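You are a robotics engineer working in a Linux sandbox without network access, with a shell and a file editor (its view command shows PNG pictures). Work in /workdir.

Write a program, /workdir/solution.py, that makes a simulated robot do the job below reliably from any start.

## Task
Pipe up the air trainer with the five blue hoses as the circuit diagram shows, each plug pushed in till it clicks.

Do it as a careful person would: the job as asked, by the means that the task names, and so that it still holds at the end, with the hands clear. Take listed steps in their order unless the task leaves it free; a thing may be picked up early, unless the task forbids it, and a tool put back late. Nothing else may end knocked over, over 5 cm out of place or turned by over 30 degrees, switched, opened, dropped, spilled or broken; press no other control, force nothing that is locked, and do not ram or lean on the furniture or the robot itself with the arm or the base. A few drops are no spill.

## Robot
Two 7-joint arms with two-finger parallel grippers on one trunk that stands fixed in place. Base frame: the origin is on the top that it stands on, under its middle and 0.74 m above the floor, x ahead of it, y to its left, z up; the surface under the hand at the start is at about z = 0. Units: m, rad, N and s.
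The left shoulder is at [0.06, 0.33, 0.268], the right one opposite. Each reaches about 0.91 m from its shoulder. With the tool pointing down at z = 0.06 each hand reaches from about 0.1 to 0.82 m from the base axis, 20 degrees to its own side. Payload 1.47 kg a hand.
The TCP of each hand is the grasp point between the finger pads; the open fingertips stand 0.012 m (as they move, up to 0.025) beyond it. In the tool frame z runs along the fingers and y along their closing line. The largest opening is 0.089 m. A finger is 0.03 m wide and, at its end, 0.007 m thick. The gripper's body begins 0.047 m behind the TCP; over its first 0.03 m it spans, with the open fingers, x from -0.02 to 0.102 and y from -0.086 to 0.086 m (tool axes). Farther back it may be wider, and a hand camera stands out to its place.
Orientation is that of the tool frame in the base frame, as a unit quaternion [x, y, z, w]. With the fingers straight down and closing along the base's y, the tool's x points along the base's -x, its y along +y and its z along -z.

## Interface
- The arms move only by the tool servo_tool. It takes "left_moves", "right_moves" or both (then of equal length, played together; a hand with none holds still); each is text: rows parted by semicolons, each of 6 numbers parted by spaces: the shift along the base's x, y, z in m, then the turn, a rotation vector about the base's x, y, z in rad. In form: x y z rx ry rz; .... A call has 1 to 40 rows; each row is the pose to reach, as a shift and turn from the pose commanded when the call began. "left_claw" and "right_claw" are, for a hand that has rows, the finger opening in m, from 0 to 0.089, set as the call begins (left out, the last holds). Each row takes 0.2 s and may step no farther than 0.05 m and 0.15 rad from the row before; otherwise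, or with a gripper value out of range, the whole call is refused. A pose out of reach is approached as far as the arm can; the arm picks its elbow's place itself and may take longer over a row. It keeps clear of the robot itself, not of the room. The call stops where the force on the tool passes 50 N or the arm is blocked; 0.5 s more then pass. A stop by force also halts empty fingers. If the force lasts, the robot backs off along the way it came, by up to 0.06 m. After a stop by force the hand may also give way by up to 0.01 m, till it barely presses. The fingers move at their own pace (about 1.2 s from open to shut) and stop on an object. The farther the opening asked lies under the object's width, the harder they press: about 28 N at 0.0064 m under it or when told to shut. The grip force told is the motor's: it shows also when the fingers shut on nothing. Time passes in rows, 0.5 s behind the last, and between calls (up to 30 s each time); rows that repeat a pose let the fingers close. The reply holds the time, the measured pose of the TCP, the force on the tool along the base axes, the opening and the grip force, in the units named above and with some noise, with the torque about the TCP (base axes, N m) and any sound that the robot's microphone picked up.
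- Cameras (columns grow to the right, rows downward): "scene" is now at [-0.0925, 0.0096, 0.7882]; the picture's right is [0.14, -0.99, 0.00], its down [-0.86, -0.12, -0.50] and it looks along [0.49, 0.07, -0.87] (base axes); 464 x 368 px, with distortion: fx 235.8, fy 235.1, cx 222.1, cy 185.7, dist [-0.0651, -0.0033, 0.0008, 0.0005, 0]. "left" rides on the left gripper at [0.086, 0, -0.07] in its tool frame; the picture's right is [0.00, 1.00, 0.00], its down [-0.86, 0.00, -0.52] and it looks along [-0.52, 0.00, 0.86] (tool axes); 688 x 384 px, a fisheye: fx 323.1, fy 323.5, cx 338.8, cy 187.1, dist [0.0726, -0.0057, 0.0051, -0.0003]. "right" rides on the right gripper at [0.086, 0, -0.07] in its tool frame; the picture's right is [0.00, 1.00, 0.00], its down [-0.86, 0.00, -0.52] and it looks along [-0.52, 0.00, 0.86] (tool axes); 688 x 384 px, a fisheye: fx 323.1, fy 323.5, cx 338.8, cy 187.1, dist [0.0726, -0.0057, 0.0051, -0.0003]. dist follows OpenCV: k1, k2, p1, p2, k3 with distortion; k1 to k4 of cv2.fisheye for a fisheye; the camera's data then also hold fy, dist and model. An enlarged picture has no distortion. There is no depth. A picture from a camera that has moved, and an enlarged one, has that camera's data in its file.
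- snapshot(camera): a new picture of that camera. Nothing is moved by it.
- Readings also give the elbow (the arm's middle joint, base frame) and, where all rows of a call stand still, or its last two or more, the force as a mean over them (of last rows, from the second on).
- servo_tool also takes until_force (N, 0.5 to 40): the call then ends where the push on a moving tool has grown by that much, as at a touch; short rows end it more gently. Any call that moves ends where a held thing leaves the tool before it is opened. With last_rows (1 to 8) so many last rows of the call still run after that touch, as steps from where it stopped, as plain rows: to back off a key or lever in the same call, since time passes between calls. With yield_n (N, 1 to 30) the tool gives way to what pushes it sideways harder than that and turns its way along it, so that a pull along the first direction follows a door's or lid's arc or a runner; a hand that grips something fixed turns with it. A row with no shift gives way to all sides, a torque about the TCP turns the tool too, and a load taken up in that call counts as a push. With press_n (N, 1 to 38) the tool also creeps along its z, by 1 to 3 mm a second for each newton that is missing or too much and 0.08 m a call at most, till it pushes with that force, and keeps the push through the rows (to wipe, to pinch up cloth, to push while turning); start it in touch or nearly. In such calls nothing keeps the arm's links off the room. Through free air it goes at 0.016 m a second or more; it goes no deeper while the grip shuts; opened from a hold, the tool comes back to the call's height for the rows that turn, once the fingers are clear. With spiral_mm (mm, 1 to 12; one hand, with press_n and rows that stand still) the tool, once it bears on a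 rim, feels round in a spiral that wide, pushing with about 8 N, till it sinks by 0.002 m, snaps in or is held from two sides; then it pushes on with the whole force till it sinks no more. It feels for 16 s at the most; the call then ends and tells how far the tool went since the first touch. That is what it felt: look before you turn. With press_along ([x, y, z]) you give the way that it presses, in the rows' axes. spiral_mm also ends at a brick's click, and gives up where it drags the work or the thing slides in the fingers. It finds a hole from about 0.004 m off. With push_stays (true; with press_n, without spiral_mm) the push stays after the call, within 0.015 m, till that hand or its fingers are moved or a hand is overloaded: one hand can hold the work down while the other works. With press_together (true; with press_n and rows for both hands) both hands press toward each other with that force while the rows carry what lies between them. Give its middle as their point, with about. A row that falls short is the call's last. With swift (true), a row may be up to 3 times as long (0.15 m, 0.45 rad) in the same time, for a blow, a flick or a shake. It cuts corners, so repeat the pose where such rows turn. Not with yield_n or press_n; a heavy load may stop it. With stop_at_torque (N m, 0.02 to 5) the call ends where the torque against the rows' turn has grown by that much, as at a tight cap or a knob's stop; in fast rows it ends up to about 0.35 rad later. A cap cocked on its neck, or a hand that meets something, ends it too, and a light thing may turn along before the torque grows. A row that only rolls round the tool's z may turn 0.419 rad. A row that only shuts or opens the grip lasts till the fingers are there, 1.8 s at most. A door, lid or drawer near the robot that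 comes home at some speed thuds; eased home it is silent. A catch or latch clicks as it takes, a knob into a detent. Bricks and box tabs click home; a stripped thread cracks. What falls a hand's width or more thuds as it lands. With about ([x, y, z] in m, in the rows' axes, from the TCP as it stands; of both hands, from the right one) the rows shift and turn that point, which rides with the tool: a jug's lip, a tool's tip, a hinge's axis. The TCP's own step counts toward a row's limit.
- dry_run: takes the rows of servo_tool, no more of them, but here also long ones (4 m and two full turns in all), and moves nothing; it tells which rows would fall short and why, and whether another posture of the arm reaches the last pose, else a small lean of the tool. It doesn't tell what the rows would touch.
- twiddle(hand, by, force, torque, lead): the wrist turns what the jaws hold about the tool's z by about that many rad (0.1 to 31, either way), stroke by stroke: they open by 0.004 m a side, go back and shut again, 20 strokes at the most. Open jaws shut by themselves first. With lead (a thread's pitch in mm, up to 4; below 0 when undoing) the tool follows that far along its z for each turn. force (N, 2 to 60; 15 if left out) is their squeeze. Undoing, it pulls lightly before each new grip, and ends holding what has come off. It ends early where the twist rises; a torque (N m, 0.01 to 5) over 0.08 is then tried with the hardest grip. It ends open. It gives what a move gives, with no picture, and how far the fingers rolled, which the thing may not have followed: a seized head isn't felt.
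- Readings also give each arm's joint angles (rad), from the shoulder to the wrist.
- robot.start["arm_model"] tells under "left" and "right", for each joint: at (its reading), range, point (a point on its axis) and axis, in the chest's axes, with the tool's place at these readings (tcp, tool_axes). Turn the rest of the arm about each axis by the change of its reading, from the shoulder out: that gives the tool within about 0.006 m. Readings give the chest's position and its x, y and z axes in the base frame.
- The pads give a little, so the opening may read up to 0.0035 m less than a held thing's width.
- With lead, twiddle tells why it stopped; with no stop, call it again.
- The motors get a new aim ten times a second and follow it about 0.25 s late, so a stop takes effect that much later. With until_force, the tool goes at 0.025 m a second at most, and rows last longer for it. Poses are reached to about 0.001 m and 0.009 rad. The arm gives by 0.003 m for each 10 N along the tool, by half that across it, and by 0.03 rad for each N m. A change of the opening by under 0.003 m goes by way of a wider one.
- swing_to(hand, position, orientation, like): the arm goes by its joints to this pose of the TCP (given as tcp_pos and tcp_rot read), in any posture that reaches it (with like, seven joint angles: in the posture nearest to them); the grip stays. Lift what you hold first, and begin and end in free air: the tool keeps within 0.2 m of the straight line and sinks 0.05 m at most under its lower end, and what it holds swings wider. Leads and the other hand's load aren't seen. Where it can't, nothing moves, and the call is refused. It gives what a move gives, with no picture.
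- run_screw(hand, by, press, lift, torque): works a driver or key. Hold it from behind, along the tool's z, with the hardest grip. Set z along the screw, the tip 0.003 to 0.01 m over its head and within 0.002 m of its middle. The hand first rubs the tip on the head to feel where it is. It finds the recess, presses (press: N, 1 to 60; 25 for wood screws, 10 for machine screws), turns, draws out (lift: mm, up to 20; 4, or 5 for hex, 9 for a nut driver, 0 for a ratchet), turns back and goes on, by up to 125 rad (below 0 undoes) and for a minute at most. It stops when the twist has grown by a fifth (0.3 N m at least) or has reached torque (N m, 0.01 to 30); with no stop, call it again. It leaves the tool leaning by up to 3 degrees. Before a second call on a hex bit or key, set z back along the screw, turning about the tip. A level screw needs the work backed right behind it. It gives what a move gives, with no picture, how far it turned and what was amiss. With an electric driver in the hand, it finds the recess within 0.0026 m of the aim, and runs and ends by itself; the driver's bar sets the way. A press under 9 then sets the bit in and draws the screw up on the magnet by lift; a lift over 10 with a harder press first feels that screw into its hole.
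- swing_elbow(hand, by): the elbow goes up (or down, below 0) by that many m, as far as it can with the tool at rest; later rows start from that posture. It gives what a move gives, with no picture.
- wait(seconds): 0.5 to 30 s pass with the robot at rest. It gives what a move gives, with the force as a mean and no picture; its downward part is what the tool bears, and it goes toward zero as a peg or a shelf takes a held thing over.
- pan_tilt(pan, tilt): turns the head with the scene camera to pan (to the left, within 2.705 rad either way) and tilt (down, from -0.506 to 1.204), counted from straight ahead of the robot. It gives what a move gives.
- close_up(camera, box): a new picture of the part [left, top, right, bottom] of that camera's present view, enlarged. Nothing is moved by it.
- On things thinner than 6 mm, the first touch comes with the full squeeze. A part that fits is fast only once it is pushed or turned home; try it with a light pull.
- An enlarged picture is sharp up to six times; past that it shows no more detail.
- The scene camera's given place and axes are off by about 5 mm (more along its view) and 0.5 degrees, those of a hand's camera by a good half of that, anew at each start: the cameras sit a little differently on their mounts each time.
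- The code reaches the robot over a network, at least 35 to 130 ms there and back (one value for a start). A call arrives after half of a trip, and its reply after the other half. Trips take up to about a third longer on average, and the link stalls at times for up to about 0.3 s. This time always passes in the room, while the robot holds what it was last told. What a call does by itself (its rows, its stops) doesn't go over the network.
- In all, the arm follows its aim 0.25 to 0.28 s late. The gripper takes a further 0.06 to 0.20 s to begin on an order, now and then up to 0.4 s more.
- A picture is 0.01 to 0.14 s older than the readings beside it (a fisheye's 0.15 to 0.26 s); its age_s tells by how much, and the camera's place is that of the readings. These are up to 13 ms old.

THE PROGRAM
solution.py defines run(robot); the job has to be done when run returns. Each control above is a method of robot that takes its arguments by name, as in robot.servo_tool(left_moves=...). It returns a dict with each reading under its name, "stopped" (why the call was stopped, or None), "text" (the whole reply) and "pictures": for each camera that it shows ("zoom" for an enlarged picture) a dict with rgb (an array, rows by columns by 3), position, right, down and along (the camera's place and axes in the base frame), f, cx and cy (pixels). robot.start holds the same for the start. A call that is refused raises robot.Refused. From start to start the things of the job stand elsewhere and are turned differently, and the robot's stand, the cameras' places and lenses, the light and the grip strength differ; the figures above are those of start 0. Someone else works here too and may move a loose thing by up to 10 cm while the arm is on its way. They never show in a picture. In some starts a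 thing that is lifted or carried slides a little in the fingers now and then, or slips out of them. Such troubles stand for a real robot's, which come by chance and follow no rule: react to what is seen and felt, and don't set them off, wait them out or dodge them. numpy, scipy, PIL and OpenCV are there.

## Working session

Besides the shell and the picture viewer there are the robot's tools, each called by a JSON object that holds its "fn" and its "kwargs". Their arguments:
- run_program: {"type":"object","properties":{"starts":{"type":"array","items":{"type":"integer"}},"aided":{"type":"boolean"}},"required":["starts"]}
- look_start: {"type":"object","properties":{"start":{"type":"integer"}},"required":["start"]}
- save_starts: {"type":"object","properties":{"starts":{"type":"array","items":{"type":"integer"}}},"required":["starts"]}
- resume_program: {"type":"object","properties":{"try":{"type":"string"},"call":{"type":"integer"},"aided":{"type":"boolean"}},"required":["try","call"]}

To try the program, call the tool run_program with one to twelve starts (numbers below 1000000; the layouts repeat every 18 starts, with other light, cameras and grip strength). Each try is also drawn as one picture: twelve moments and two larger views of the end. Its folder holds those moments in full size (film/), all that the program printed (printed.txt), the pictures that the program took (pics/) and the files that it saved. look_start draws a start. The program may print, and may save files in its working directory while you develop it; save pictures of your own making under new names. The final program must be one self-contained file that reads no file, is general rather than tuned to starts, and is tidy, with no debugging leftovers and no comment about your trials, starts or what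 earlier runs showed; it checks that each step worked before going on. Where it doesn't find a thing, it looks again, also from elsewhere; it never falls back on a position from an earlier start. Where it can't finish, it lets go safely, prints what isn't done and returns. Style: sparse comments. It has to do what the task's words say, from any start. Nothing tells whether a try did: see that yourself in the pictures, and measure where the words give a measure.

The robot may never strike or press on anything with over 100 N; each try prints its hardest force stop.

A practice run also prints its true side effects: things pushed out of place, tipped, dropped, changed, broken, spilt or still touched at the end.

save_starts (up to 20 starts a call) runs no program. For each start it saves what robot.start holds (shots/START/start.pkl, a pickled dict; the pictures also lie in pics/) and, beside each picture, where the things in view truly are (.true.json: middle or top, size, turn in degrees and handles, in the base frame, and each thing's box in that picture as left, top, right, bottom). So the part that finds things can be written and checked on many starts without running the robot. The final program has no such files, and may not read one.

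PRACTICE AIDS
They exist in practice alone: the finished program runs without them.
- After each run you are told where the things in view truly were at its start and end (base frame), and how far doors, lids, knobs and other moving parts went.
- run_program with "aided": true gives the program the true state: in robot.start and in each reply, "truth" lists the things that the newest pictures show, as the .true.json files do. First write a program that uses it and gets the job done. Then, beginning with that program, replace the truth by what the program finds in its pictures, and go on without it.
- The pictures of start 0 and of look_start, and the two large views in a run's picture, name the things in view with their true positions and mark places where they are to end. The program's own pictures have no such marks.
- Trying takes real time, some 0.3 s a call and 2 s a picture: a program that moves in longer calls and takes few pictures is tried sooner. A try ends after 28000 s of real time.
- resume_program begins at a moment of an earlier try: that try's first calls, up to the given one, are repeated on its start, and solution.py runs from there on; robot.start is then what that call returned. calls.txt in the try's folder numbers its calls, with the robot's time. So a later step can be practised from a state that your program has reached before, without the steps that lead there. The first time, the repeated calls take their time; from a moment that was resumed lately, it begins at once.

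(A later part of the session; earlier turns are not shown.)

{"fn": "run_program", "kwargs": {"starts": [7006,720,721,722,723,724,725,726,727,728,729,730]}}

```text
start 7006: the program ran to its end; ended at 1281 s after 633 calls; force stops 0; side effects: none; picture: runs/043_start7006/film.png
truly, at the start (base frame, m): air hose middle [0.408, 0.445, 0.003]; hose plug middle [0.308, 0.419, 0.006], turned -83.0 degrees; hose plug middle [0.304, 0.456, 0.006], turned -86.0 degrees; air hose middle [0.366, 0.394, 0.004]; hose plug middle [0.274, 0.344, 0.006], turned 109.0 degrees; hose plug middle [0.263, 0.378, 0.006], turned -69.0 degrees; air hose middle [0.234, -0.582, 0.004]; hose plug middle [0.14, -0.611, 0.006], turned 112.0 degrees; hose plug middle [0.127, -0.578, 0.006], turned -68.0 degrees; air hose middle [0.314, -0.533, 0.003]; hose plug middle [0.226, -0.59, 0.006], turned 114.0 degrees; hose plug middle [0.212, -0.557, 0.006], turned -67.0 degrees; air hose middle [0.491, -0.488, 0.003]; hose plug middle [0.5, -0.384, 0.006], turned -15.0 degrees; hose plug middle [0.535, -0.393, 0.006], turned 165.0 degrees; circuit diagram middle [0.551, -0.126, 0.133], turned -95.0 degrees
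truly, at the end (base frame, m): air hose middle [0.348, -0.105, 0.086]; hose plug middle [0.291, -0.152, 0.066], turned -68.0 degrees; hose plug middle [0.351, -0.001, 0.066], turned 152.0 degrees; air hose middle [0.293, -0.188, 0.072]; hose plug middle [0.296, -0.203, 0.066], turned -88.0 degrees; hose plug middle [0.366, -0.15, 0.066], turned 103.0 degrees; air hose middle [0.232, 0.002, 0.074]; hose plug middle [0.205, -0.045, 0.066], turned -145.0 degrees; hose plug middle [0.221, 0.042, 0.066], turned 45.0 degrees; air hose middle [0.219, -0.024, 0.107]; hose plug middle [0.209, -0.09, 0.066], turned -175.0 degrees; hose plug middle [0.281, -0.053, 0.066], turned 88.0 degrees; air hose middle [0.294, -0.019, 0.072]; hose plug middle [0.286, -0.103, 0.066], turned -86.0 degrees; hose plug middle [0.271, 0.047, 0.066], turned 33.0 degrees; red air button middle [0.211, -0.155, 0.052], slid to -0.0 (shut 0.0, open 0.003)
truly, parts that move: red air button slides from 0 (shut) to 3 (open) mm: -0 at the start, -0 to -0 on the way, -0 at the end
All five hoses have clicked in at both ends.

start 720: the program ran to its end; ended at 1192 s after 564 calls; force stops 0; side effects: none; picture: runs/043_start720/film.png
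truly, at the start (base frame, m): air hose middle [0.314, 0.615, 0.003]; hose plug middle [0.211, 0.602, 0.006], turned 87.0 degrees; hose plug middle [0.213, 0.638, 0.006], turned -93.0 degrees; air hose middle [0.413, 0.539, 0.003]; hose plug middle [0.309, 0.538, 0.006], turned 81.0 degrees; hose plug middle [0.314, 0.573, 0.006], turned -99.0 degrees; air hose middle [0.345, -0.418, 0.003]; hose plug middle [0.238, -0.42, 0.006], turned 68.0 degrees; hose plug middle [0.252, -0.387, 0.006], turned -112.0 degrees; air hose middle [0.504, -0.419, 0.003]; hose plug middle [0.419, -0.479, 0.006], turned 115.0 degrees; hose plug middle [0.404, -0.446, 0.006], turned -67.0 degrees; air hose middle [0.582, -0.277, 0.003]; hose plug middle [0.602, -0.175, 0.006], turned -21.0 degrees; hose plug middle [0.635, -0.188, 0.006], turned 159.0 degrees; circuit diagram middle [0.6, 0.107, 0.133], turned -88.0 degrees
truly, at the end (base frame, m): air hose middle [0.385, 0.019, 0.069]; hose plug middle [0.418, 0.078, 0.066], turned 99.0 degrees; hose plug middle [0.356, 0.017, 0.066], turned 73.0 degrees; air hose middle [0.394, 0.122, 0.089]; hose plug middle [0.344, 0.065, 0.066], turned -63.0 degrees; hose plug middle [0.383, 0.224, 0.066], turned 167.0 degrees; air hose middle [0.294, 0.165, 0.095]; hose plug middle [0.297, 0.26, 0.066], turned 54.0 degrees; hose plug middle [0.332, 0.114, 0.066], turned 164.0 degrees; air hose middle [0.255, 0.237, 0.08]; hose plug middle [0.244, 0.16, 0.066], turned 74.0 degrees; hose plug middle [0.248, 0.248, 0.066], turned 129.0 degrees; air hose middle [0.251, 0.179, 0.106]; hose plug middle [0.255, 0.116, 0.066], turned -168.0 degrees; hose plug middle [0.321, 0.163, 0.066], turned 93.0 degrees
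truly, parts that move: red air button slides from 0 (shut) to 3 (open) mm: -0 at the start, -0 to -0 on the way, -0 at the end
All five hoses have clicked in at both ends.

start 721: the program ran to its end; ended at 1265 s after 576 calls; force stops 0; side effects: none; picture: runs/043_start721/film.png
truly, at the start (base frame, m): air hose middle [0.349, 0.512, 0.003]; hose plug middle [0.245, 0.52, 0.006], turned 75.0 degrees; hose plug middle [0.254, 0.555, 0.006], turned -105.0 degrees; air hose middle [0.425, 0.447, 0.003]; hose plug middle [0.324, 0.424, 0.006], turned 93.0 degrees; hose plug middle [0.322, 0.461, 0.006], turned -88.0 degrees; air hose middle [0.239, -0.537, 0.007]; hose plug middle [0.135, -0.531, 0.006], turned 72.0 degrees; hose plug middle [0.146, -0.497, 0.006], turned -107.0 degrees; air hose middle [0.303, -0.553, 0.003]; hose plug middle [0.206, -0.514, 0.006], turned 57.0 degrees; hose plug middle [0.225, -0.483, 0.006], turned -123.0 degrees; air hose middle [0.496, -0.352, 0.003]; hose plug middle [0.466, -0.252, 0.006], turned 7.0 degrees; hose plug middle [0.502, -0.248, 0.006], turned -173.0 degrees; circuit diagram middle [0.553, 0.002, 0.133], turned -92.0 degrees
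truly, at the end (base frame, m): air hose middle [0.217, -0.112, 0.069]; hose plug middle [0.271, -0.08, 0.066], turned 129.0 degrees; hose plug middle [0.185, -0.099, 0.066], turned 40.0 degrees; air hose middle [0.278, -0.021, 0.081]; hose plug middle [0.202, -0.051, 0.066], turned -51.0 degrees; hose plug middle [0.319, 0.062, 0.066], turned 130.0 degrees; air hose middle [0.267, 0.072, 0.082]; hose plug middle [0.266, 0.138, 0.066], turned -135.0 degrees; hose plug middle [0.217, -0.004, 0.066], turned 39.0 degrees; air hose middle [0.21, 0.11, 0.069]; hose plug middle [0.167, 0.082, 0.066], turned -79.0 degrees; hose plug middle [0.218, 0.154, 0.066], turned 40.0 degrees; air hose middle [0.175, 0.093, 0.111]; hose plug middle [0.153, 0.039, 0.066], turned -169.0 degrees; hose plug middle [0.234, 0.043, 0.066], turned 71.0 degrees
truly, parts that move: red air button slides from 0 (shut) to 3 (open) mm: -0 at the start, -0 to -0 on the way, -0 at the end
All five hoses have clicked in at both ends.

start 722: the program ran to its end; ended at 1047 s after 536 calls; force stops 0; side effects: none; picture: runs/043_start722/film.png
truly, at the start (base frame, m): air hose middle [0.34, 0.493, 0.003]; hose plug middle [0.234, 0.503, 0.006], turned 62.0 degrees; hose plug middle [0.251, 0.535, 0.006], turned -118.0 degrees; air hose middle [0.495, 0.386, 0.003]; hose plug middle [0.399, 0.425, 0.006], turned 58.0 degrees; hose plug middle [0.418, 0.456, 0.006], turned -129.0 degrees; air hose middle [0.272, -0.366, 0.003]; hose plug middle [0.193, -0.434, 0.006], turned 121.0 degrees; hose plug middle [0.174, -0.403, 0.006], turned -59.0 degrees; air hose middle [0.302, -0.548, 0.003]; hose plug middle [0.198, -0.55, 0.006], turned 81.0 degrees; hose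 plug middle [0.204, -0.514, 0.006], turned -99.0 degrees; air hose middle [0.455, -0.384, 0.003]; hose plug middle [0.498, -0.289, 0.006], turned -35.0 degrees; hose plug middle [0.528, -0.31, 0.006], turned 145.0 degrees; circuit diagram middle [0.611, -0.028, 0.133], turned -91.0 degrees
truly, at the end (base frame, m): air hose middle [0.373, -0.128, 0.095]; hose plug middle [0.404, -0.047, 0.066], turned -75.0 degrees; hose plug middle [0.34, -0.107, 0.066], turned 164.0 degrees; air hose middle [0.38, -0.005, 0.085]; hose plug middle [0.33, -0.058, 0.066], turned -63.0 degrees; hose plug middle [0.372, 0.099, 0.066], turned 160.0 degrees; air hose middle [0.316, 0.078, 0.073]; hose plug middle [0.287, 0.137, 0.066], turned -100.0 degrees; hose plug middle [0.319, -0.009, 0.066], turned 129.0 degrees; air hose middle [0.247, 0.054, 0.073]; hose plug middle [0.238, 0.126, 0.066], turned 63.0 degrees; hose plug middle [0.232, 0.038, 0.066], turned 162.0 degrees; air hose middle [0.247, 0.061, 0.104]; hose plug middle [0.241, -0.006, 0.066], turned -139.0 degrees; hose plug middle [0.308, 0.039, 0.066], turned 87.0 degrees
truly, parts that move: red air button slides from 0 (shut) to 3 (open) mm: -0 at the start, -0 to -0 on the way, -0 at the end
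All five hoses have clicked in at both ends.

start 723: the program ran to its end; ended at 1265 s after 608 calls; force stops 0; side effects: none; picture: runs/043_start723/film.png
truly, at the start (base frame, m): air hose middle [0.277, 0.558, 0.003]; hose plug middle [0.173, 0.568, 0.006], turned 75.0 degrees; hose plug middle [0.183, 0.603, 0.006], turned -106.0 degrees; air hose middle [0.383, 0.511, 0.004]; hose plug middle [0.279, 0.511, 0.006], turned 80.0 degrees; hose plug middle [0.285, 0.547, 0.006], turned 63.0 degrees; air hose middle [0.262, -0.314, 0.003]; hose plug middle [0.177, -0.374, 0.006], turned 116.0 degrees; hose plug middle [0.162, -0.342, 0.006], turned -64.0 degrees; air hose middle [0.366, -0.457, 0.003]; hose plug middle [0.262, -0.451, 0.006], turned 77.0 degrees; hose plug middle [0.27, -0.416, 0.006], turned -103.0 degrees; air hose middle [0.565, -0.358, 0.003]; hose plug middle [0.533, -0.259, 0.006], turned 8.0 degrees; hose plug middle [0.569, -0.254, 0.006], turned -172.0 degrees; air trainer middle [0.302, -0.006, 0.029], turned -88.0 degrees
truly, at the end (base frame, m): air hose middle [0.339, -0.144, 0.092]; hose plug middle [0.306, -0.121, 0.066], turned -58.0 degrees; hose plug middle [0.379, -0.073, 0.066], turned 129.0 degrees; air hose middle [0.328, 0.025, 0.088]; hose plug middle [0.374, 0.077, 0.066], turned -148.0 degrees; hose plug middle [0.304, -0.071, 0.066], turned -62.0 degrees; air hose middle [0.318, 0.061, 0.083]; hose plug middle [0.296, 0.129, 0.066], turned -135.0 degrees; hose plug middle [0.302, -0.021, 0.066], turned 65.0 degrees; air hose middle [0.249, 0.039, 0.071]; hose plug middle [0.226, -0.004, 0.066], turned -27.0 degrees; hose plug middle [0.3, 0.029, 0.066], turned -99.0 degrees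; air hose middle [0.268, 0.099, 0.077]; hose plug middle [0.246, 0.127, 0.066], turned -141.0 degrees; hose plug middle [0.225, 0.041, 0.066], turned 44.0 degrees
truly, parts that move: red air button slides from 0 (shut) to 3 (open) mm: -0 at the start, -0 to -0 on the way, -0 at the end
All five hoses have clicked in at both ends.

start 724: the program ran to its end; ended at 1180 s after 601 calls; force stops 0; side effects: none; picture: runs/043_start724/film.png
truly, at the start (base frame, m): air hose middle [0.408, 0.445, 0.003]; hose plug middle [0.308, 0.419, 0.006], turned -83.0 degrees; hose plug middle [0.304, 0.456, 0.006], turned -86.0 degrees; air hose middle [0.366, 0.394, 0.004]; hose plug middle [0.274, 0.344, 0.006], turned 109.0 degrees; hose plug middle [0.263, 0.378, 0.006], turned -69.0 degrees; air hose middle [0.234, -0.582, 0.004]; hose plug middle [0.14, -0.611, 0.006], turned 112.0 degrees; hose plug middle [0.127, -0.578, 0.006], turned -68.0 degrees; air hose middle [0.314, -0.533, 0.003]; hose plug middle [0.226, -0.59, 0.006], turned 114.0 degrees; hose plug middle [0.212, -0.557, 0.006], turned -67.0 degrees; air hose middle [0.491, -0.488, 0.003]; hose plug middle [0.5, -0.384, 0.006], turned -15.0 degrees; circuit diagram middle [0.551, -0.126, 0.133], turned -95.0 degrees; air trainer middle [0.284, -0.088, 0.029], turned -84.0 degrees
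truly, at the end (base frame, m): air hose middle [0.312, -0.06, 0.092]; hose plug middle [0.291, -0.152, 0.066], turned 111.0 degrees; hose plug middle [0.351, -0.001, 0.066], turned 35.0 degrees; air hose middle [0.325, -0.201, 0.069]; hose plug middle [0.366, -0.15, 0.066], turned 100.0 degrees; hose plug middle [0.295, -0.202, 0.066], turned 65.0 degrees; air hose middle [0.215, -0.041, 0.085]; hose plug middle [0.221, 0.042, 0.066], turned 44.0 degrees; hose plug middle [0.205, -0.045, 0.066], turned 156.0 degrees; air hose middle [0.218, -0.042, 0.102]; hose plug middle [0.281, -0.053, 0.066], turned 86.0 degrees; hose plug middle [0.208, -0.09, 0.067], turned 156.0 degrees; air hose middle [0.3, -0.02, 0.081]; hose plug middle [0.271, 0.047, 0.066], turned -158.0 degrees; hose plug middle [0.286, -0.103, 0.066], turned 65.0 degrees; red air button middle [0.211, -0.155, 0.052], slid to -0.0 (shut 0.0, open 0.003)
truly, parts that move: red air button slides from 0 (shut) to 3 (open) mm: -0 at the start, -0 to -0 on the way, -0 at the end
All five hoses have clicked in at both ends.

start 725: the program ran to its end; ended at 1203 s after 581 calls; force stops 0; side effects: none; picture: runs/043_start725/film.png
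truly, at the start (base frame, m): air hose middle [0.438, 0.543, 0.003]; hose plug middle [0.335, 0.527, 0.006], turned 89.0 degrees; hose plug middle [0.335, 0.563, 0.006], turned -91.0 degrees; air hose middle [0.421, 0.468, 0.003]; hose plug middle [0.32, 0.444, 0.006], turned 94.0 degrees; hose plug middle [0.318, 0.48, 0.006], turned -86.0 degrees; air hose middle [0.233, -0.552, 0.003]; hose plug middle [0.13, -0.538, 0.006], turned 72.0 degrees; hose plug middle [0.141, -0.503, 0.006], turned -108.0 degrees; air hose middle [0.415, -0.599, 0.002]; hose plug middle [0.315, -0.585, 0.006], turned 80.0 degrees; hose plug middle [0.32, -0.548, 0.006], turned 72.0 degrees; air hose middle [0.52, -0.367, 0.003]; hose plug middle [0.497, -0.265, 0.006], turned 3.0 degrees; hose plug middle [0.533, -0.264, 0.006], turned -178.0 degrees; circuit diagram middle [0.56, -0.001, 0.133], turned -91.0 degrees
truly, at the end (base frame, m): air hose middle [0.244, -0.176, 0.067]; hose plug middle [0.3, -0.14, 0.066], turned 139.0 degrees; hose plug middle [0.215, -0.161, 0.066], turned 72.0 degrees; air hose middle [0.28, -0.022, 0.093]; hose plug middle [0.344, 0.003, 0.066], turned -166.0 degrees; hose plug middle [0.229, -0.113, 0.066], turned -45.0 degrees; air hose middle [0.258, -0.01, 0.09]; hose plug middle [0.244, -0.066, 0.066], turned -47.0 degrees; hose plug middle [0.289, 0.078, 0.066], turned -129.0 degrees; air hose middle [0.179, 0.09, 0.102]; hose plug middle [0.241, 0.092, 0.066], turned -129.0 degrees; hose plug middle [0.192, 0.019, 0.066], turned 13.0 degrees; air hose middle [0.207, 0.02, 0.098]; hose plug middle [0.259, -0.018, 0.066], turned 75.0 degrees; hose plug middle [0.178, -0.024, 0.066], turned 132.0 degrees
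truly, parts that move: red air button slides from 0 (shut) to 3 (open) mm: -0 at the start, -0 to -0 on the way, -0 at the end
All five hoses have clicked in at both ends.

start 726: the program ran to its end; ended at 2622 s after 1275 calls; force stops 0; side effects: none; picture: runs/043_start726/film.png
truly, at the start (base frame, m): air hose middle [0.319, 0.478, 0.003]; hose plug middle [0.222, 0.439, 0.006], turned 102.0 degrees; hose plug middle [0.215, 0.474, 0.006], turned -78.0 degrees; air hose middle [0.443, 0.41, 0.003]; hose plug middle [0.345, 0.374, 0.006], turned 100.0 degrees; hose plug middle [0.338, 0.41, 0.006], turned -80.0 degrees; air hose middle [0.312, -0.506, 0.005]; hose plug middle [0.194, -0.5, 0.006], turned 81.0 degrees; hose plug middle [0.235, -0.456, 0.006], turned 78.0 degrees; air hose middle [0.347, -0.524, 0.003]; hose plug middle [0.263, -0.584, 0.006], turned 115.0 degrees; hose plug middle [0.247, -0.552, 0.006], turned 106.0 degrees; air hose middle [0.534, -0.491, 0.003]; hose plug middle [0.525, -0.387, 0.006], turned -5.0 degrees; hose plug middle [0.561, -0.39, 0.006], turned 175.0 degrees; air trainer middle [0.285, -0.053, 0.029], turned -87.0 degrees
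truly, at the end (base frame, m): air hose middle [0.349, -0.072, 0.086]; hose plug middle [0.356, 0.031, 0.066], turned -34.0 degrees; hose plug middle [0.289, -0.118, 0.067], turned 116.0 degrees; air hose middle [0.285, -0.146, 0.076]; hose plug middle [0.364, -0.119, 0.066], turned -70.0 degrees; hose plug middle [0.292, -0.168, 0.066], turned 125.0 degrees; air hose middle [0.32, 0.014, 0.096]; hose plug middle [0.279, 0.082, 0.066], turned 124.0 degrees; hose plug middle [0.286, -0.067, 0.066], turned -30.0 degrees; air hose middle [0.218, -0.006, 0.083]; hose plug middle [0.229, 0.08, 0.066], turned 37.0 degrees; hose plug middle [0.208, -0.006, 0.066], turned 155.0 degrees; air hose middle [0.224, -0.002, 0.105]; hose plug middle [0.284, -0.018, 0.066], turned 83.0 degrees; hose plug middle [0.21, -0.051, 0.066], turned 125.0 degrees
truly, parts that move: red air button slides from 0 (shut) to 3 (open) mm: -0 at the start, -0 to -0 on the way, -0 at the end
Trying again: the hose's loose end did not come to lie ready.
Trying again: the left fingers missed the hose at [0.32 0.14].
All five hoses have clicked in at both ends.

start 727: the program ran to its end; ended at 1177 s after 582 calls; force stops 0; side effects: none; picture: runs/043_start727/film.png
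truly, at the start (base frame, m): air hose middle [0.221, 0.47, 0.003]; hose plug middle [0.128, 0.518, 0.006], turned 55.0 degrees; hose plug middle [0.15, 0.547, 0.006], turned 52.0 degrees; air hose middle [0.273, 0.466, 0.005]; hose plug middle [0.18, 0.424, 0.006], turned -75.0 degrees; hose plug middle [0.167, 0.454, 0.006], turned 90.0 degrees; air hose middle [0.184, -0.449, 0.003]; hose plug middle [0.08, -0.459, 0.006], turned 86.0 degrees; hose plug middle [0.083, -0.423, 0.006], turned -94.0 degrees; air hose middle [0.185, -0.579, 0.003]; hose plug middle [0.08, -0.584, 0.006], turned 83.0 degrees; hose plug middle [0.085, -0.548, 0.006], turned -97.0 degrees; air hose middle [0.461, -0.398, 0.003]; hose plug middle [0.453, -0.295, 0.006], turned -5.0 degrees; hose plug middle [0.489, -0.298, 0.006], turned 174.0 degrees; circuit diagram middle [0.503, -0.039, 0.133], turned -88.0 degrees
truly, at the end (base frame, m): air hose middle [0.2, -0.123, 0.077]; hose plug middle [0.188, -0.106, 0.066], turned -55.0 degrees; hose plug middle [0.269, -0.074, 0.066], turned 114.0 degrees; air hose middle [0.242, 0.024, 0.072]; hose plug middle [0.196, -0.056, 0.066], turned 125.0 degrees; hose plug middle [0.294, 0.074, 0.066], turned 49.0 degrees; air hose middle [0.203, 0.044, 0.101]; hose plug middle [0.204, -0.007, 0.066], turned -43.0 degrees; hose plug middle [0.23, 0.141, 0.066], turned -145.0 degrees; air hose middle [0.144, 0.071, 0.087]; hose plug middle [0.18, 0.149, 0.066], turned 27.0 degrees; hose plug middle [0.142, 0.07, 0.066], turned 143.0 degrees; air hose middle [0.189, 0.058, 0.107]; hose plug middle [0.134, 0.025, 0.066], turned -38.0 degrees; hose plug middle [0.213, 0.042, 0.066], turned -116.0 degrees
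truly, parts that move: red air button slides from 0 (shut) to 3 (open) mm: -0 at the start, -0 to -0 on the way, -0 at the end
All five hoses have clicked in at both ends.

start 728: the program ran to its end; ended at 1146 s after 562 calls; force stops 0; side effects: none; picture: runs/043_start728/film.png
truly, at the start (base frame, m): air hose middle [0.397, 0.512, 0.003]; hose plug middle [0.293, 0.511, 0.006], turned -101.0 degrees; hose plug middle [0.299, 0.547, 0.006], turned -100.0 degrees; air hose middle [0.25, 0.499, 0.003]; hose plug middle [0.166, 0.489, 0.006], turned 118.0 degrees; hose plug middle [0.149, 0.521, 0.006], turned -63.0 degrees; air hose middle [0.232, -0.457, 0.003]; hose plug middle [0.13, -0.475, 0.006], turned 90.0 degrees; hose plug middle [0.13, -0.439, 0.006], turned -90.0 degrees; air hose middle [0.377, -0.591, 0.003]; hose plug middle [0.273, -0.588, 0.006], turned 78.0 degrees; hose plug middle [0.281, -0.552, 0.006], turned 79.0 degrees; air hose middle [0.432, -0.411, 0.003]; hose plug middle [0.441, -0.307, 0.006], turned -15.0 degrees; hose plug middle [0.476, -0.317, 0.006], turned 165.0 degrees; circuit diagram middle [0.503, 0.025, 0.133], turned -85.0 degrees
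truly, at the end (base frame, m): air hose middle [0.273, 0.028, 0.08]; hose plug middle [0.283, 0.125, 0.066], turned -53.0 degrees; hose plug middle [0.227, -0.029, 0.066], turned 123.0 degrees; air hose middle [0.294, -0.063, 0.08]; hose plug middle [0.302, -0.024, 0.066], turned 111.0 degrees; hose plug middle [0.234, -0.078, 0.066], turned 36.0 degrees; air hose middle [0.235, 0.106, 0.092]; hose plug middle [0.201, 0.17, 0.066], turned -140.0 degrees; hose plug middle [0.22, 0.021, 0.066], turned 36.0 degrees; air hose middle [0.15, 0.078, 0.088]; hose plug middle [0.151, 0.163, 0.066], turned 45.0 degrees; hose plug middle [0.138, 0.076, 0.066], turned -174.0 degrees; air hose middle [0.145, 0.093, 0.113]; hose plug middle [0.143, 0.031, 0.066], turned -141.0 degrees; hose plug middle [0.214, 0.071, 0.066], turned 64.0 degrees
truly, parts that move: red air button slides from 0 (shut) to 3 (open) mm: -0 at the start, -0 to -0 on the way, -0 at the end
All five hoses have clicked in at both ends.

start 729: the program ran to its end; ended at 1189 s after 567 calls; force stops 0; side effects: none; picture: runs/043_start729/film.png
truly, at the start (base frame, m): air hose middle [0.385, 0.603, 0.003]; hose plug middle [0.288, 0.565, 0.006], turned 102.0 degrees; hose plug middle [0.281, 0.6, 0.006], turned -78.0 degrees; air hose middle [0.325, 0.514, 0.003]; hose plug middle [0.221, 0.51, 0.006], turned 82.0 degrees; hose plug middle [0.226, 0.546, 0.006], turned -98.0 degrees; air hose middle [0.243, -0.445, 0.008]; hose plug middle [0.139, -0.432, 0.006], turned 70.0 degrees; hose plug middle [0.151, -0.398, 0.006], turned 71.0 degrees; air hose middle [0.326, -0.414, 0.003]; hose plug middle [0.234, -0.462, 0.006], turned 107.0 degrees; hose plug middle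 [0.223, -0.428, 0.006], turned -77.0 degrees; air hose middle [0.54, -0.346, 0.003]; hose plug middle [0.512, -0.246, 0.006], turned 6.0 degrees; hose plug middle [0.548, -0.242, 0.006], turned -174.0 degrees; circuit diagram middle [0.55, 0.012, 0.133], turned -93.0 degrees
truly, at the end (base frame, m): air hose middle [0.247, -0.07, 0.068]; hose plug middle [0.299, -0.034, 0.066], turned 118.0 degrees; hose plug middle [0.217, -0.064, 0.066], turned 53.0 degrees; air hose middle [0.295, 0.016, 0.086]; hose plug middle [0.226, -0.015, 0.066], turned -69.0 degrees; hose plug middle [0.326, 0.114, 0.066], turned 141.0 degrees; air hose middle [0.196, 0.126, 0.1]; hose plug middle [0.165, 0.067, 0.066], turned -159.0 degrees; hose plug middle [0.244, 0.083, 0.066], turned 70.0 degrees; air hose middle [0.265, 0.112, 0.072]; hose plug middle [0.235, 0.034, 0.066], turned -100.0 degrees; hose plug middle [0.262, 0.181, 0.066], turned 34.0 degrees; air hose middle [0.193, 0.119, 0.071]; hose plug middle [0.213, 0.19, 0.066], turned 34.0 degrees; hose plug middle [0.173, 0.111, 0.066], turned 140.0 degrees
truly, parts that move: red air button slides from 0 (shut) to 3 (open) mm: -0 at the start, -0 to -0 on the way, -0 at the end
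All five hoses have clicked in at both ends.

start 730: the program ran to its end; ended at 1000 s after 506 calls; force stops 0; side effects: none; picture: runs/043_start730/film.png
truly, at the start (base frame, m): air hose middle [0.472, 0.588, 0.004]; hose plug middle [0.372, 0.562, 0.006], turned -79.0 degrees; hose plug middle [0.368, 0.597, 0.006], turned -85.0 degrees; air hose middle [0.37, 0.542, 0.003]; hose plug middle [0.277, 0.497, 0.006], turned 106.0 degrees; hose plug middle [0.267, 0.532, 0.006], turned -74.0 degrees; air hose middle [0.415, -0.361, 0.003]; hose plug middle [0.34, -0.434, 0.006], turned 125.0 degrees; hose plug middle [0.32, -0.404, 0.006], turned -56.0 degrees; air hose middle [0.327, -0.47, 0.003]; hose plug middle [0.243, -0.52, 0.006], turned 127.0 degrees; hose plug middle [0.222, -0.491, 0.006], turned -54.0 degrees; air hose middle [0.546, -0.398, 0.003]; hose plug middle [0.51, -0.3, 0.006], turned 10.0 degrees; hose plug middle [0.546, -0.294, 0.006], turned -170.0 degrees; red air button middle [0.249, -0.029, 0.052], slid to -0.0 (shut 0.0, open 0.003)
truly, at the end (base frame, m): air hose middle [0.357, -0.068, 0.08]; hose plug middle [0.401, 0.004, 0.066], turned -75.0 degrees; hose plug middle [0.341, -0.06, 0.066], turned 170.0 degrees; air hose middle [0.347, 0.071, 0.072]; hose plug middle [0.359, 0.149, 0.066], turned -133.0 degrees; hose plug middle [0.327, -0.012, 0.066], turned -62.0 degrees; air hose middle [0.311, 0.121, 0.087]; hose plug middle [0.313, 0.036, 0.066], turned -86.0 degrees; hose plug middle [0.271, 0.18, 0.066], turned 34.0 degrees; air hose middle [0.277, 0.014, 0.089]; hose plug middle [0.299, 0.084, 0.066], turned 51.0 degrees; hose plug middle [0.236, 0.034, 0.066], turned 168.0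 degrees; air hose middle [0.246, 0.138, 0.08]; hose plug middle [0.223, 0.078, 0.066], turned -107.0 degrees; hose plug middle [0.223, 0.166, 0.066], turned 51.0 degrees
truly, parts that move: red air button slides from 0 (shut) to 3 (open) mm: -0 at the start, -0 to -0 on the way, -0 at the end
All five hoses have clicked in at both ends.
```

```bash
cd /workdir; cat chk3.py; ls tmp/*.txt | head -20; ls runs/043_start726; for s in 7006 720 721 722 723 724 725 726 727 728 729 730; do echo $s $(grep -c -i "snap" runs/043_start$s/calls.txt) $(grep -ciE "thud|pop|left the tool|slip" runs/043_start$s/calls.txt); done; head -5 runs/043_start726/calls.txt | cut -c1-200
```

```text
import numpy as np, itertools, sys
exec(open('src/a_base.py').read())
ends=eval(open(sys.argv[1]).read())
N=[n.replace('cylinder ','cyl').replace('supply ','').replace('main valve ','m').replace('button valve ','b') for n in PORTS]; M=LAYOUT@[1,1j]
for s,e in ends.items():
    p=np.reshape(e,(10,2))@[1,1j]
    best=min(((np.abs(((M-M.mean())*np.exp(1j*a)+p.mean())[None]-p[:,None]),a) for a in np.arange(-0.6,0.6,0.002)),key=lambda d:d[0].min(1).sum())[0]
    k=best.argmin(1)
    print(s,'max miss mm',round(best.min(1).max()*1000,1),sorted('-'.join(sorted((N[k[i]],N[k[i+1]]))) for i in range(0,10,2)))
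tmp/a1.txt
tmp/a2.txt
tmp/a3.txt
tmp/a4.txt
tmp/b0.txt
tmp/b1.txt
tmp/e41.txt
tmp/held.txt
tmp/o1.txt
tmp/o2.txt
tmp/sw_0.txt
tmp/sw_18.txt
calls.txt
film
film.png
pics
printed.txt
solution.py
7006 42 0
720 39 0
721 40 0
722 37 0
723 41 0
724 38 0
725 42 0
726 192 0
727 39 0
728 38 0
729 40 0
730 36 0
1 1.6 s servo_tool
2 3.1 s servo_tool
3 4.2 s pan_tilt
4 4.3 s snapshot
5 6.0 s swing_to
```

View /workdir/runs/043_start726/film.png

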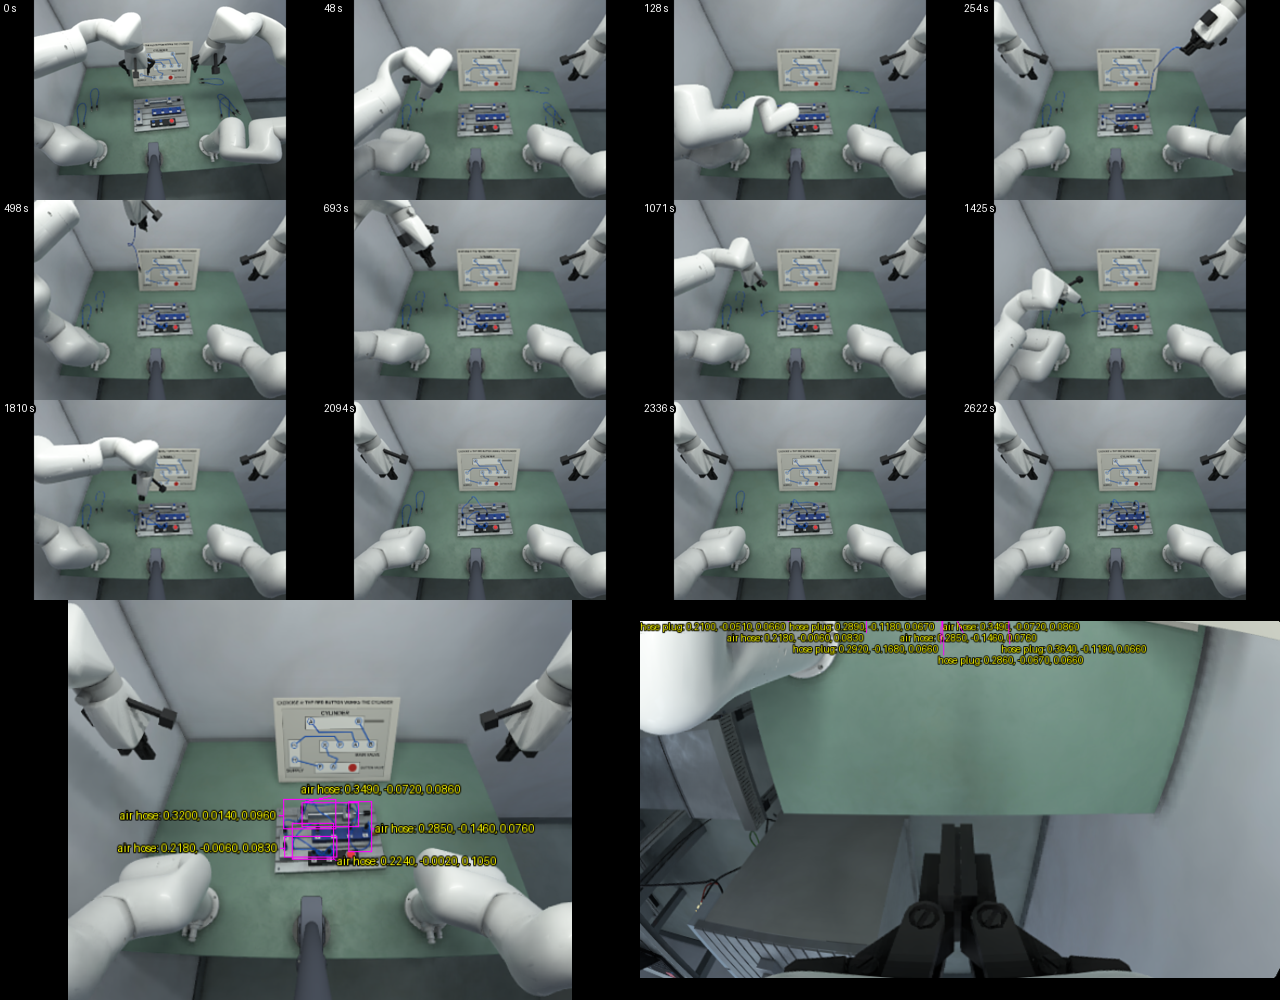

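```bash
cd /workdir && cat > tmp/e43.txt <<'EOF'
{7006:[0.291,-0.152,0.351,-0.001,0.296,-0.203,0.366,-0.15,0.205,-0.045,0.221,0.042,0.209,-0.09,0.281,-0.053,0.286,-0.103,0.271,0.047],
720:[0.418,0.078,0.356,0.017,0.344,0.065,0.383,0.224,0.297,0.26,0.332,0.114,0.244,0.16,0.248,0.248,0.255,0.116,0.321,0.163],
721:[0.271,-0.08,0.185,-0.099,0.202,-0.051,0.319,0.062,0.266,0.138,0.217,-0.004,0.167,0.082,0.218,0.154,0.153,0.039,0.234,0.043],
722:[0.404,-0.047,0.34,-0.107,0.33,-0.058,0.372,0.099,0.287,0.137,0.319,-0.009,0.238,0.126,0.232,0.038,0.241,-0.006,0.308,0.039],
723:[0.306,-0.121,0.379,-0.073,0.374,0.077,0.304,-0.071,0.296,0.129,0.302,-0.021,0.226,-0.004,0.3,0.029,0.246,0.127,0.225,0.041],
724:[0.291,-0.152,0.351,-0.001,0.366,-0.15,0.295,-0.202,0.221,0.042,0.205,-0.045,0.281,-0.053,0.208,-0.09,0.271,0.047,0.286,-0.103],
725:[0.3,-0.14,0.215,-0.161,0.344,0.003,0.229,-0.113,0.244,-0.066,0.289,0.078,0.241,0.092,0.192,0.019,0.259,-0.018,0.178,-0.024],
726:[0.356,0.031,0.289,-0.118,0.364,-0.119,0.292,-0.168,0.279,0.082,0.286,-0.067,0.229,0.08,0.208,-0.006,0.284,-0.018,0.21,-0.051],
727:[0.188,-0.106,0.269,-0.074,0.196,-0.056,0.294,0.074,0.204,-0.007,0.23,0.141,0.18,0.149,0.142,0.07,0.134,0.025,0.213,0.042],
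728:[0.283,0.125,0.227,-0.029,0.302,-0.024,0.234,-0.078,0.201,0.17,0.22,0.021,0.151,0.163,0.138,0.076,0.143,0.031,0.214,0.071],
729:[0.299,-0.034,0.217,-0.064,0.226,-0.015,0.326,0.114,0.165,0.067,0.244,0.083,0.235,0.034,0.262,0.181,0.213,0.19,0.173,0.111],
730:[0.401,0.004,0.341,-0.06,0.359,0.149,0.327,-0.012,0.313,0.036,0.271,0.18,0.299,0.084,0.236,0.034,0.223,0.078,0.223,0.166]}
EOF
python3 chk3.py tmp/e43.txt; ls runs/043_start726/film; ls runs/043_start726/pics | grep png | wc -l; cat mont.py; awk '$2>480 && $2<1000' runs/043_start726/calls.txt | grep -E "snapshot|close_up" | awk '{printf "%s:%s:%s ",$1,$2,substr($4,1,1)}'; echo; ls runs/043_start726/pics | grep png | xargs
```

```text
7006 max miss mm 0.9 ['P1-mP', 'P2-bP', 'bA-mX', 'cylA-mA', 'cylB-mB']
720 max miss mm 0.6 ['P1-mP', 'P2-bP', 'bA-mX', 'cylA-mA', 'cylB-mB']
721 max miss mm 0.6 ['P1-mP', 'P2-bP', 'bA-mX', 'cylA-mA', 'cylB-mB']
722 max miss mm 0.5 ['P1-mP', 'P2-bP', 'bA-mX', 'cylA-mA', 'cylB-mB']
723 max miss mm 0.8 ['P1-mP', 'P2-bP', 'bA-mX', 'cylA-mA', 'cylB-mB']
724 max miss mm 1.1 ['P1-mP', 'P2-bP', 'bA-mX', 'cylA-mA', 'cylB-mB']
725 max miss mm 0.6 ['P1-mP', 'P2-bP', 'bA-mX', 'cylA-mA', 'cylB-mB']
726 max miss mm 0.9 ['P1-mP', 'P2-bP', 'bA-mX', 'cylA-mA', 'cylB-mB']
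727 max miss mm 0.7 ['P1-mP', 'P2-bP', 'bA-mX', 'cylA-mA', 'cylB-mB']
728 max miss mm 0.6 ['P1-mP', 'P2-bP', 'bA-mX', 'cylA-mA', 'cylB-mB']
729 max miss mm 0.6 ['P1-mP', 'P2-bP', 'bA-mX', 'cylA-mA', 'cylB-mB']
730 max miss mm 0.8 ['P1-mP', 'P2-bP', 'bA-mX', 'cylA-mA', 'cylB-mB']
00_0s.png
01_48s.png
02_128s.png
03_254s.png
04_498s.png
05_693s.png
06_1071s.png
07_1425s.png
08_1810s.png
09_2094s.png
10_2336s.png
11_2622s.png
241
import sys,cv2,numpy as np
# mont.py cols width files...
cols,w=int(sys.argv[1]),int(sys.argv[2])
ims=[]
for f in sys.argv[3:]:
    im=cv2.imread(f); im=cv2.resize(im,(w,int(im.shape[0]*w/im.shape[1])),interpolation=cv2.INTER_AREA)
    cv2.putText(im,'/'.join(f.split('/')[1::2]),(4,14),0,0.45,(0,255,255)); ims.append(im)
rows=[]
for i in range(0,len(ims),cols):
    r=ims[i:i+cols]; h=max(x.shape[0] for x in r)
    r=[np.pad(x,((0,h-x.shape[0]),(0,0),(0,0))) for x in r]+[np.zeros((h,w,3),np.uint8)]*(cols-len(r))
    rows.append(np.hstack(r))
cv2.imwrite('tmp/a.png',np.vstack(rows))
269:532.9:s 272:537.2:s 275:540.0:s 278:542.9:s 281:546.1:s 284:549.7:s 290:559.8:s 296:570.1:s 299:573.0:s 302:576.1:s 305:579.6:s 308:586.3:s 312:603.0:s 317:609.3:s 336:672.3:s 339:676.7:s 342:679.3:s 345:682.3:s 348:685.4:s 351:689.1:s 357:699.1:s 363:709.4:s 366:712.4:s 369:715.5:s 372:718.9:s 375:725.7:s 379:741.4:s 382:745.8:s 398:805.4:s 403:811.6:s 406:814.5:s 409:817.5:s 412:820.6:s 415:824.2:s 421:834.2:s 427:844.8:s 430:847.8:s 433:851.0:s 436:854.5:s 439:861.2:s 443:878.2:s 448:884.7:s 464:945.5:s 467:949.8:s 470:952.4:s 473:955.4:s 476:958.5:s 479:962.2:s 485:972.1:s 491:982.6:s 494:985.6:s 497:988.7:s 500:992.2:s 503:998.9:s 
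000_left.png 000_right.png 000_scene.png 004_scene.png 007_scene.png 008_scene.png 009_zoom.png 010_scene.png 011_zoom.png 015_zoom.png 019_zoom.png 022_zoom.png 028_zoom.png 032_zoom.png 035_zoom.png 038_scene.png 039_zoom.png 043_left.png 049_right.png 054_zoom.png 066_zoom.png 068_zoom.png 098_left.png 1005_left.png 1011_right.png 1014_right.png 1017_right.png 1020_right.png 1023_right.png 1027_left.png 1032_left.png 1049_left.png 1053_zoom.png 105_zoom.png 1062_zoom.png 1064_zoom.png 1090_scene.png 1091_zoom.png 1094_right.png 1098_left.png 1117_left.png 1121_zoom.png 1131_zoom.png 1133_zoom.png 1161_right.png 1165_zoom.png 116_zoom.png 1174_zoom.png 1176_zoom.png 118_zoom.png 1198_scene.png 1199_zoom.png 1202_right.png 1206_left.png 1225_left.png 1229_zoom.png 1238_zoom.png 1240_zoom.png 1267_right.png 1271_zoom.png 1280_zoom.png 1282_zoom.png 1306_scene.png 1307_zoom.png 1310_left.png 1313_left.png 1316_left.png 1319_left.png 1325_left.png 1331_right.png 1334_right.png 1337_right.png 1340_right.png 1343_right.png 146_scene.png 147_zoom.png 150_left.png 155_right.png 160_zoom.png 170_zoom.png 172_zoom.png 198_left.png 202_zoom.png 212_zoom.png 214_zoom.png 237_scene.png 238_zoom.png 241_left.png 245_right.png 267_right.png 271_zoom.png 281_zoom.png 283_zoom.png 312_left.png 315_left.png 318_left.png 321_left.png 324_left.png 327_left.png 334_left.png 340_right.png 343_right.png 346_right.png 349_right.png 352_right.png 357_left.png 362_left.png 383_left.png 386_left.png 389_left.png 392_left.png 395_left.png 398_left.png 405_left.png 411_right.png 414_right.png 417_right.png 420_right.png 423_right.png 428_left.png 431_left.png 448_left.png 453_left.png 457_left.png 460_left.png 463_left.png 466_left.png 472_left.png 478_right.png 481_right.png 484_right.png 487_right.png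 491_right.png 495_left.png 500_left.png 517_left.png 520_left.png 523_left.png 526_left.png 529_left.png 533_left.png 539_left.png 545_right.png 548_right.png 551_right.png 554_right.png 557_right.png 562_left.png 565_left.png 582_left.png 587_left.png 590_left.png 593_left.png 596_left.png 599_left.png 605_left.png 611_right.png 614_right.png 617_right.png 620_right.png 624_right.png 628_left.png 633_left.png 650_left.png 653_left.png 656_left.png 659_left.png 662_left.png 665_left.png 671_left.png 677_right.png 680_right.png 684_right.png 687_right.png 690_right.png 694_left.png 697_left.png 716_scene.png 717_zoom.png 720_left.png 725_left.png 728_left.png 731_left.png 734_left.png 737_left.png 743_left.png 749_right.png 752_right.png 755_right.png 758_right.png 761_right.png 766_left.png 771_left.png 787_left.png 792_left.png 796_left.png 799_left.png 802_left.png 805_left.png 811_left.png 817_right.png 820_right.png 823_right.png 826_right.png 829_right.png 847_left.png 850_left.png 853_left.png 856_left.png 859_left.png 862_left.png 868_left.png 874_right.png 877_right.png 880_right.png 883_right.png 886_right.png 891_left.png 896_left.png 904_scene.png 905_zoom.png 908_left.png 913_left.png 916_left.png 919_left.png 922_left.png 925_left.png 931_left.png 937_right.png 940_right.png 943_right.png 946_right.png 949_right.png 956_left.png 962_left.png 981_left.png 986_left.png 989_left.png 992_left.png 995_left.png 998_left.png
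```

```bash
cd /workdir && P=runs/043_start726/pics; python3 mont.py 3 620 $P/267_right.png runs/043_start726/film/04_498s.png $P/312_left.png $P/428_left.png $P/448_left.png $P/582_left.png $P/787_left.png $P/1049_left.png $P/1310_left.png
```

```text
(no output)
```

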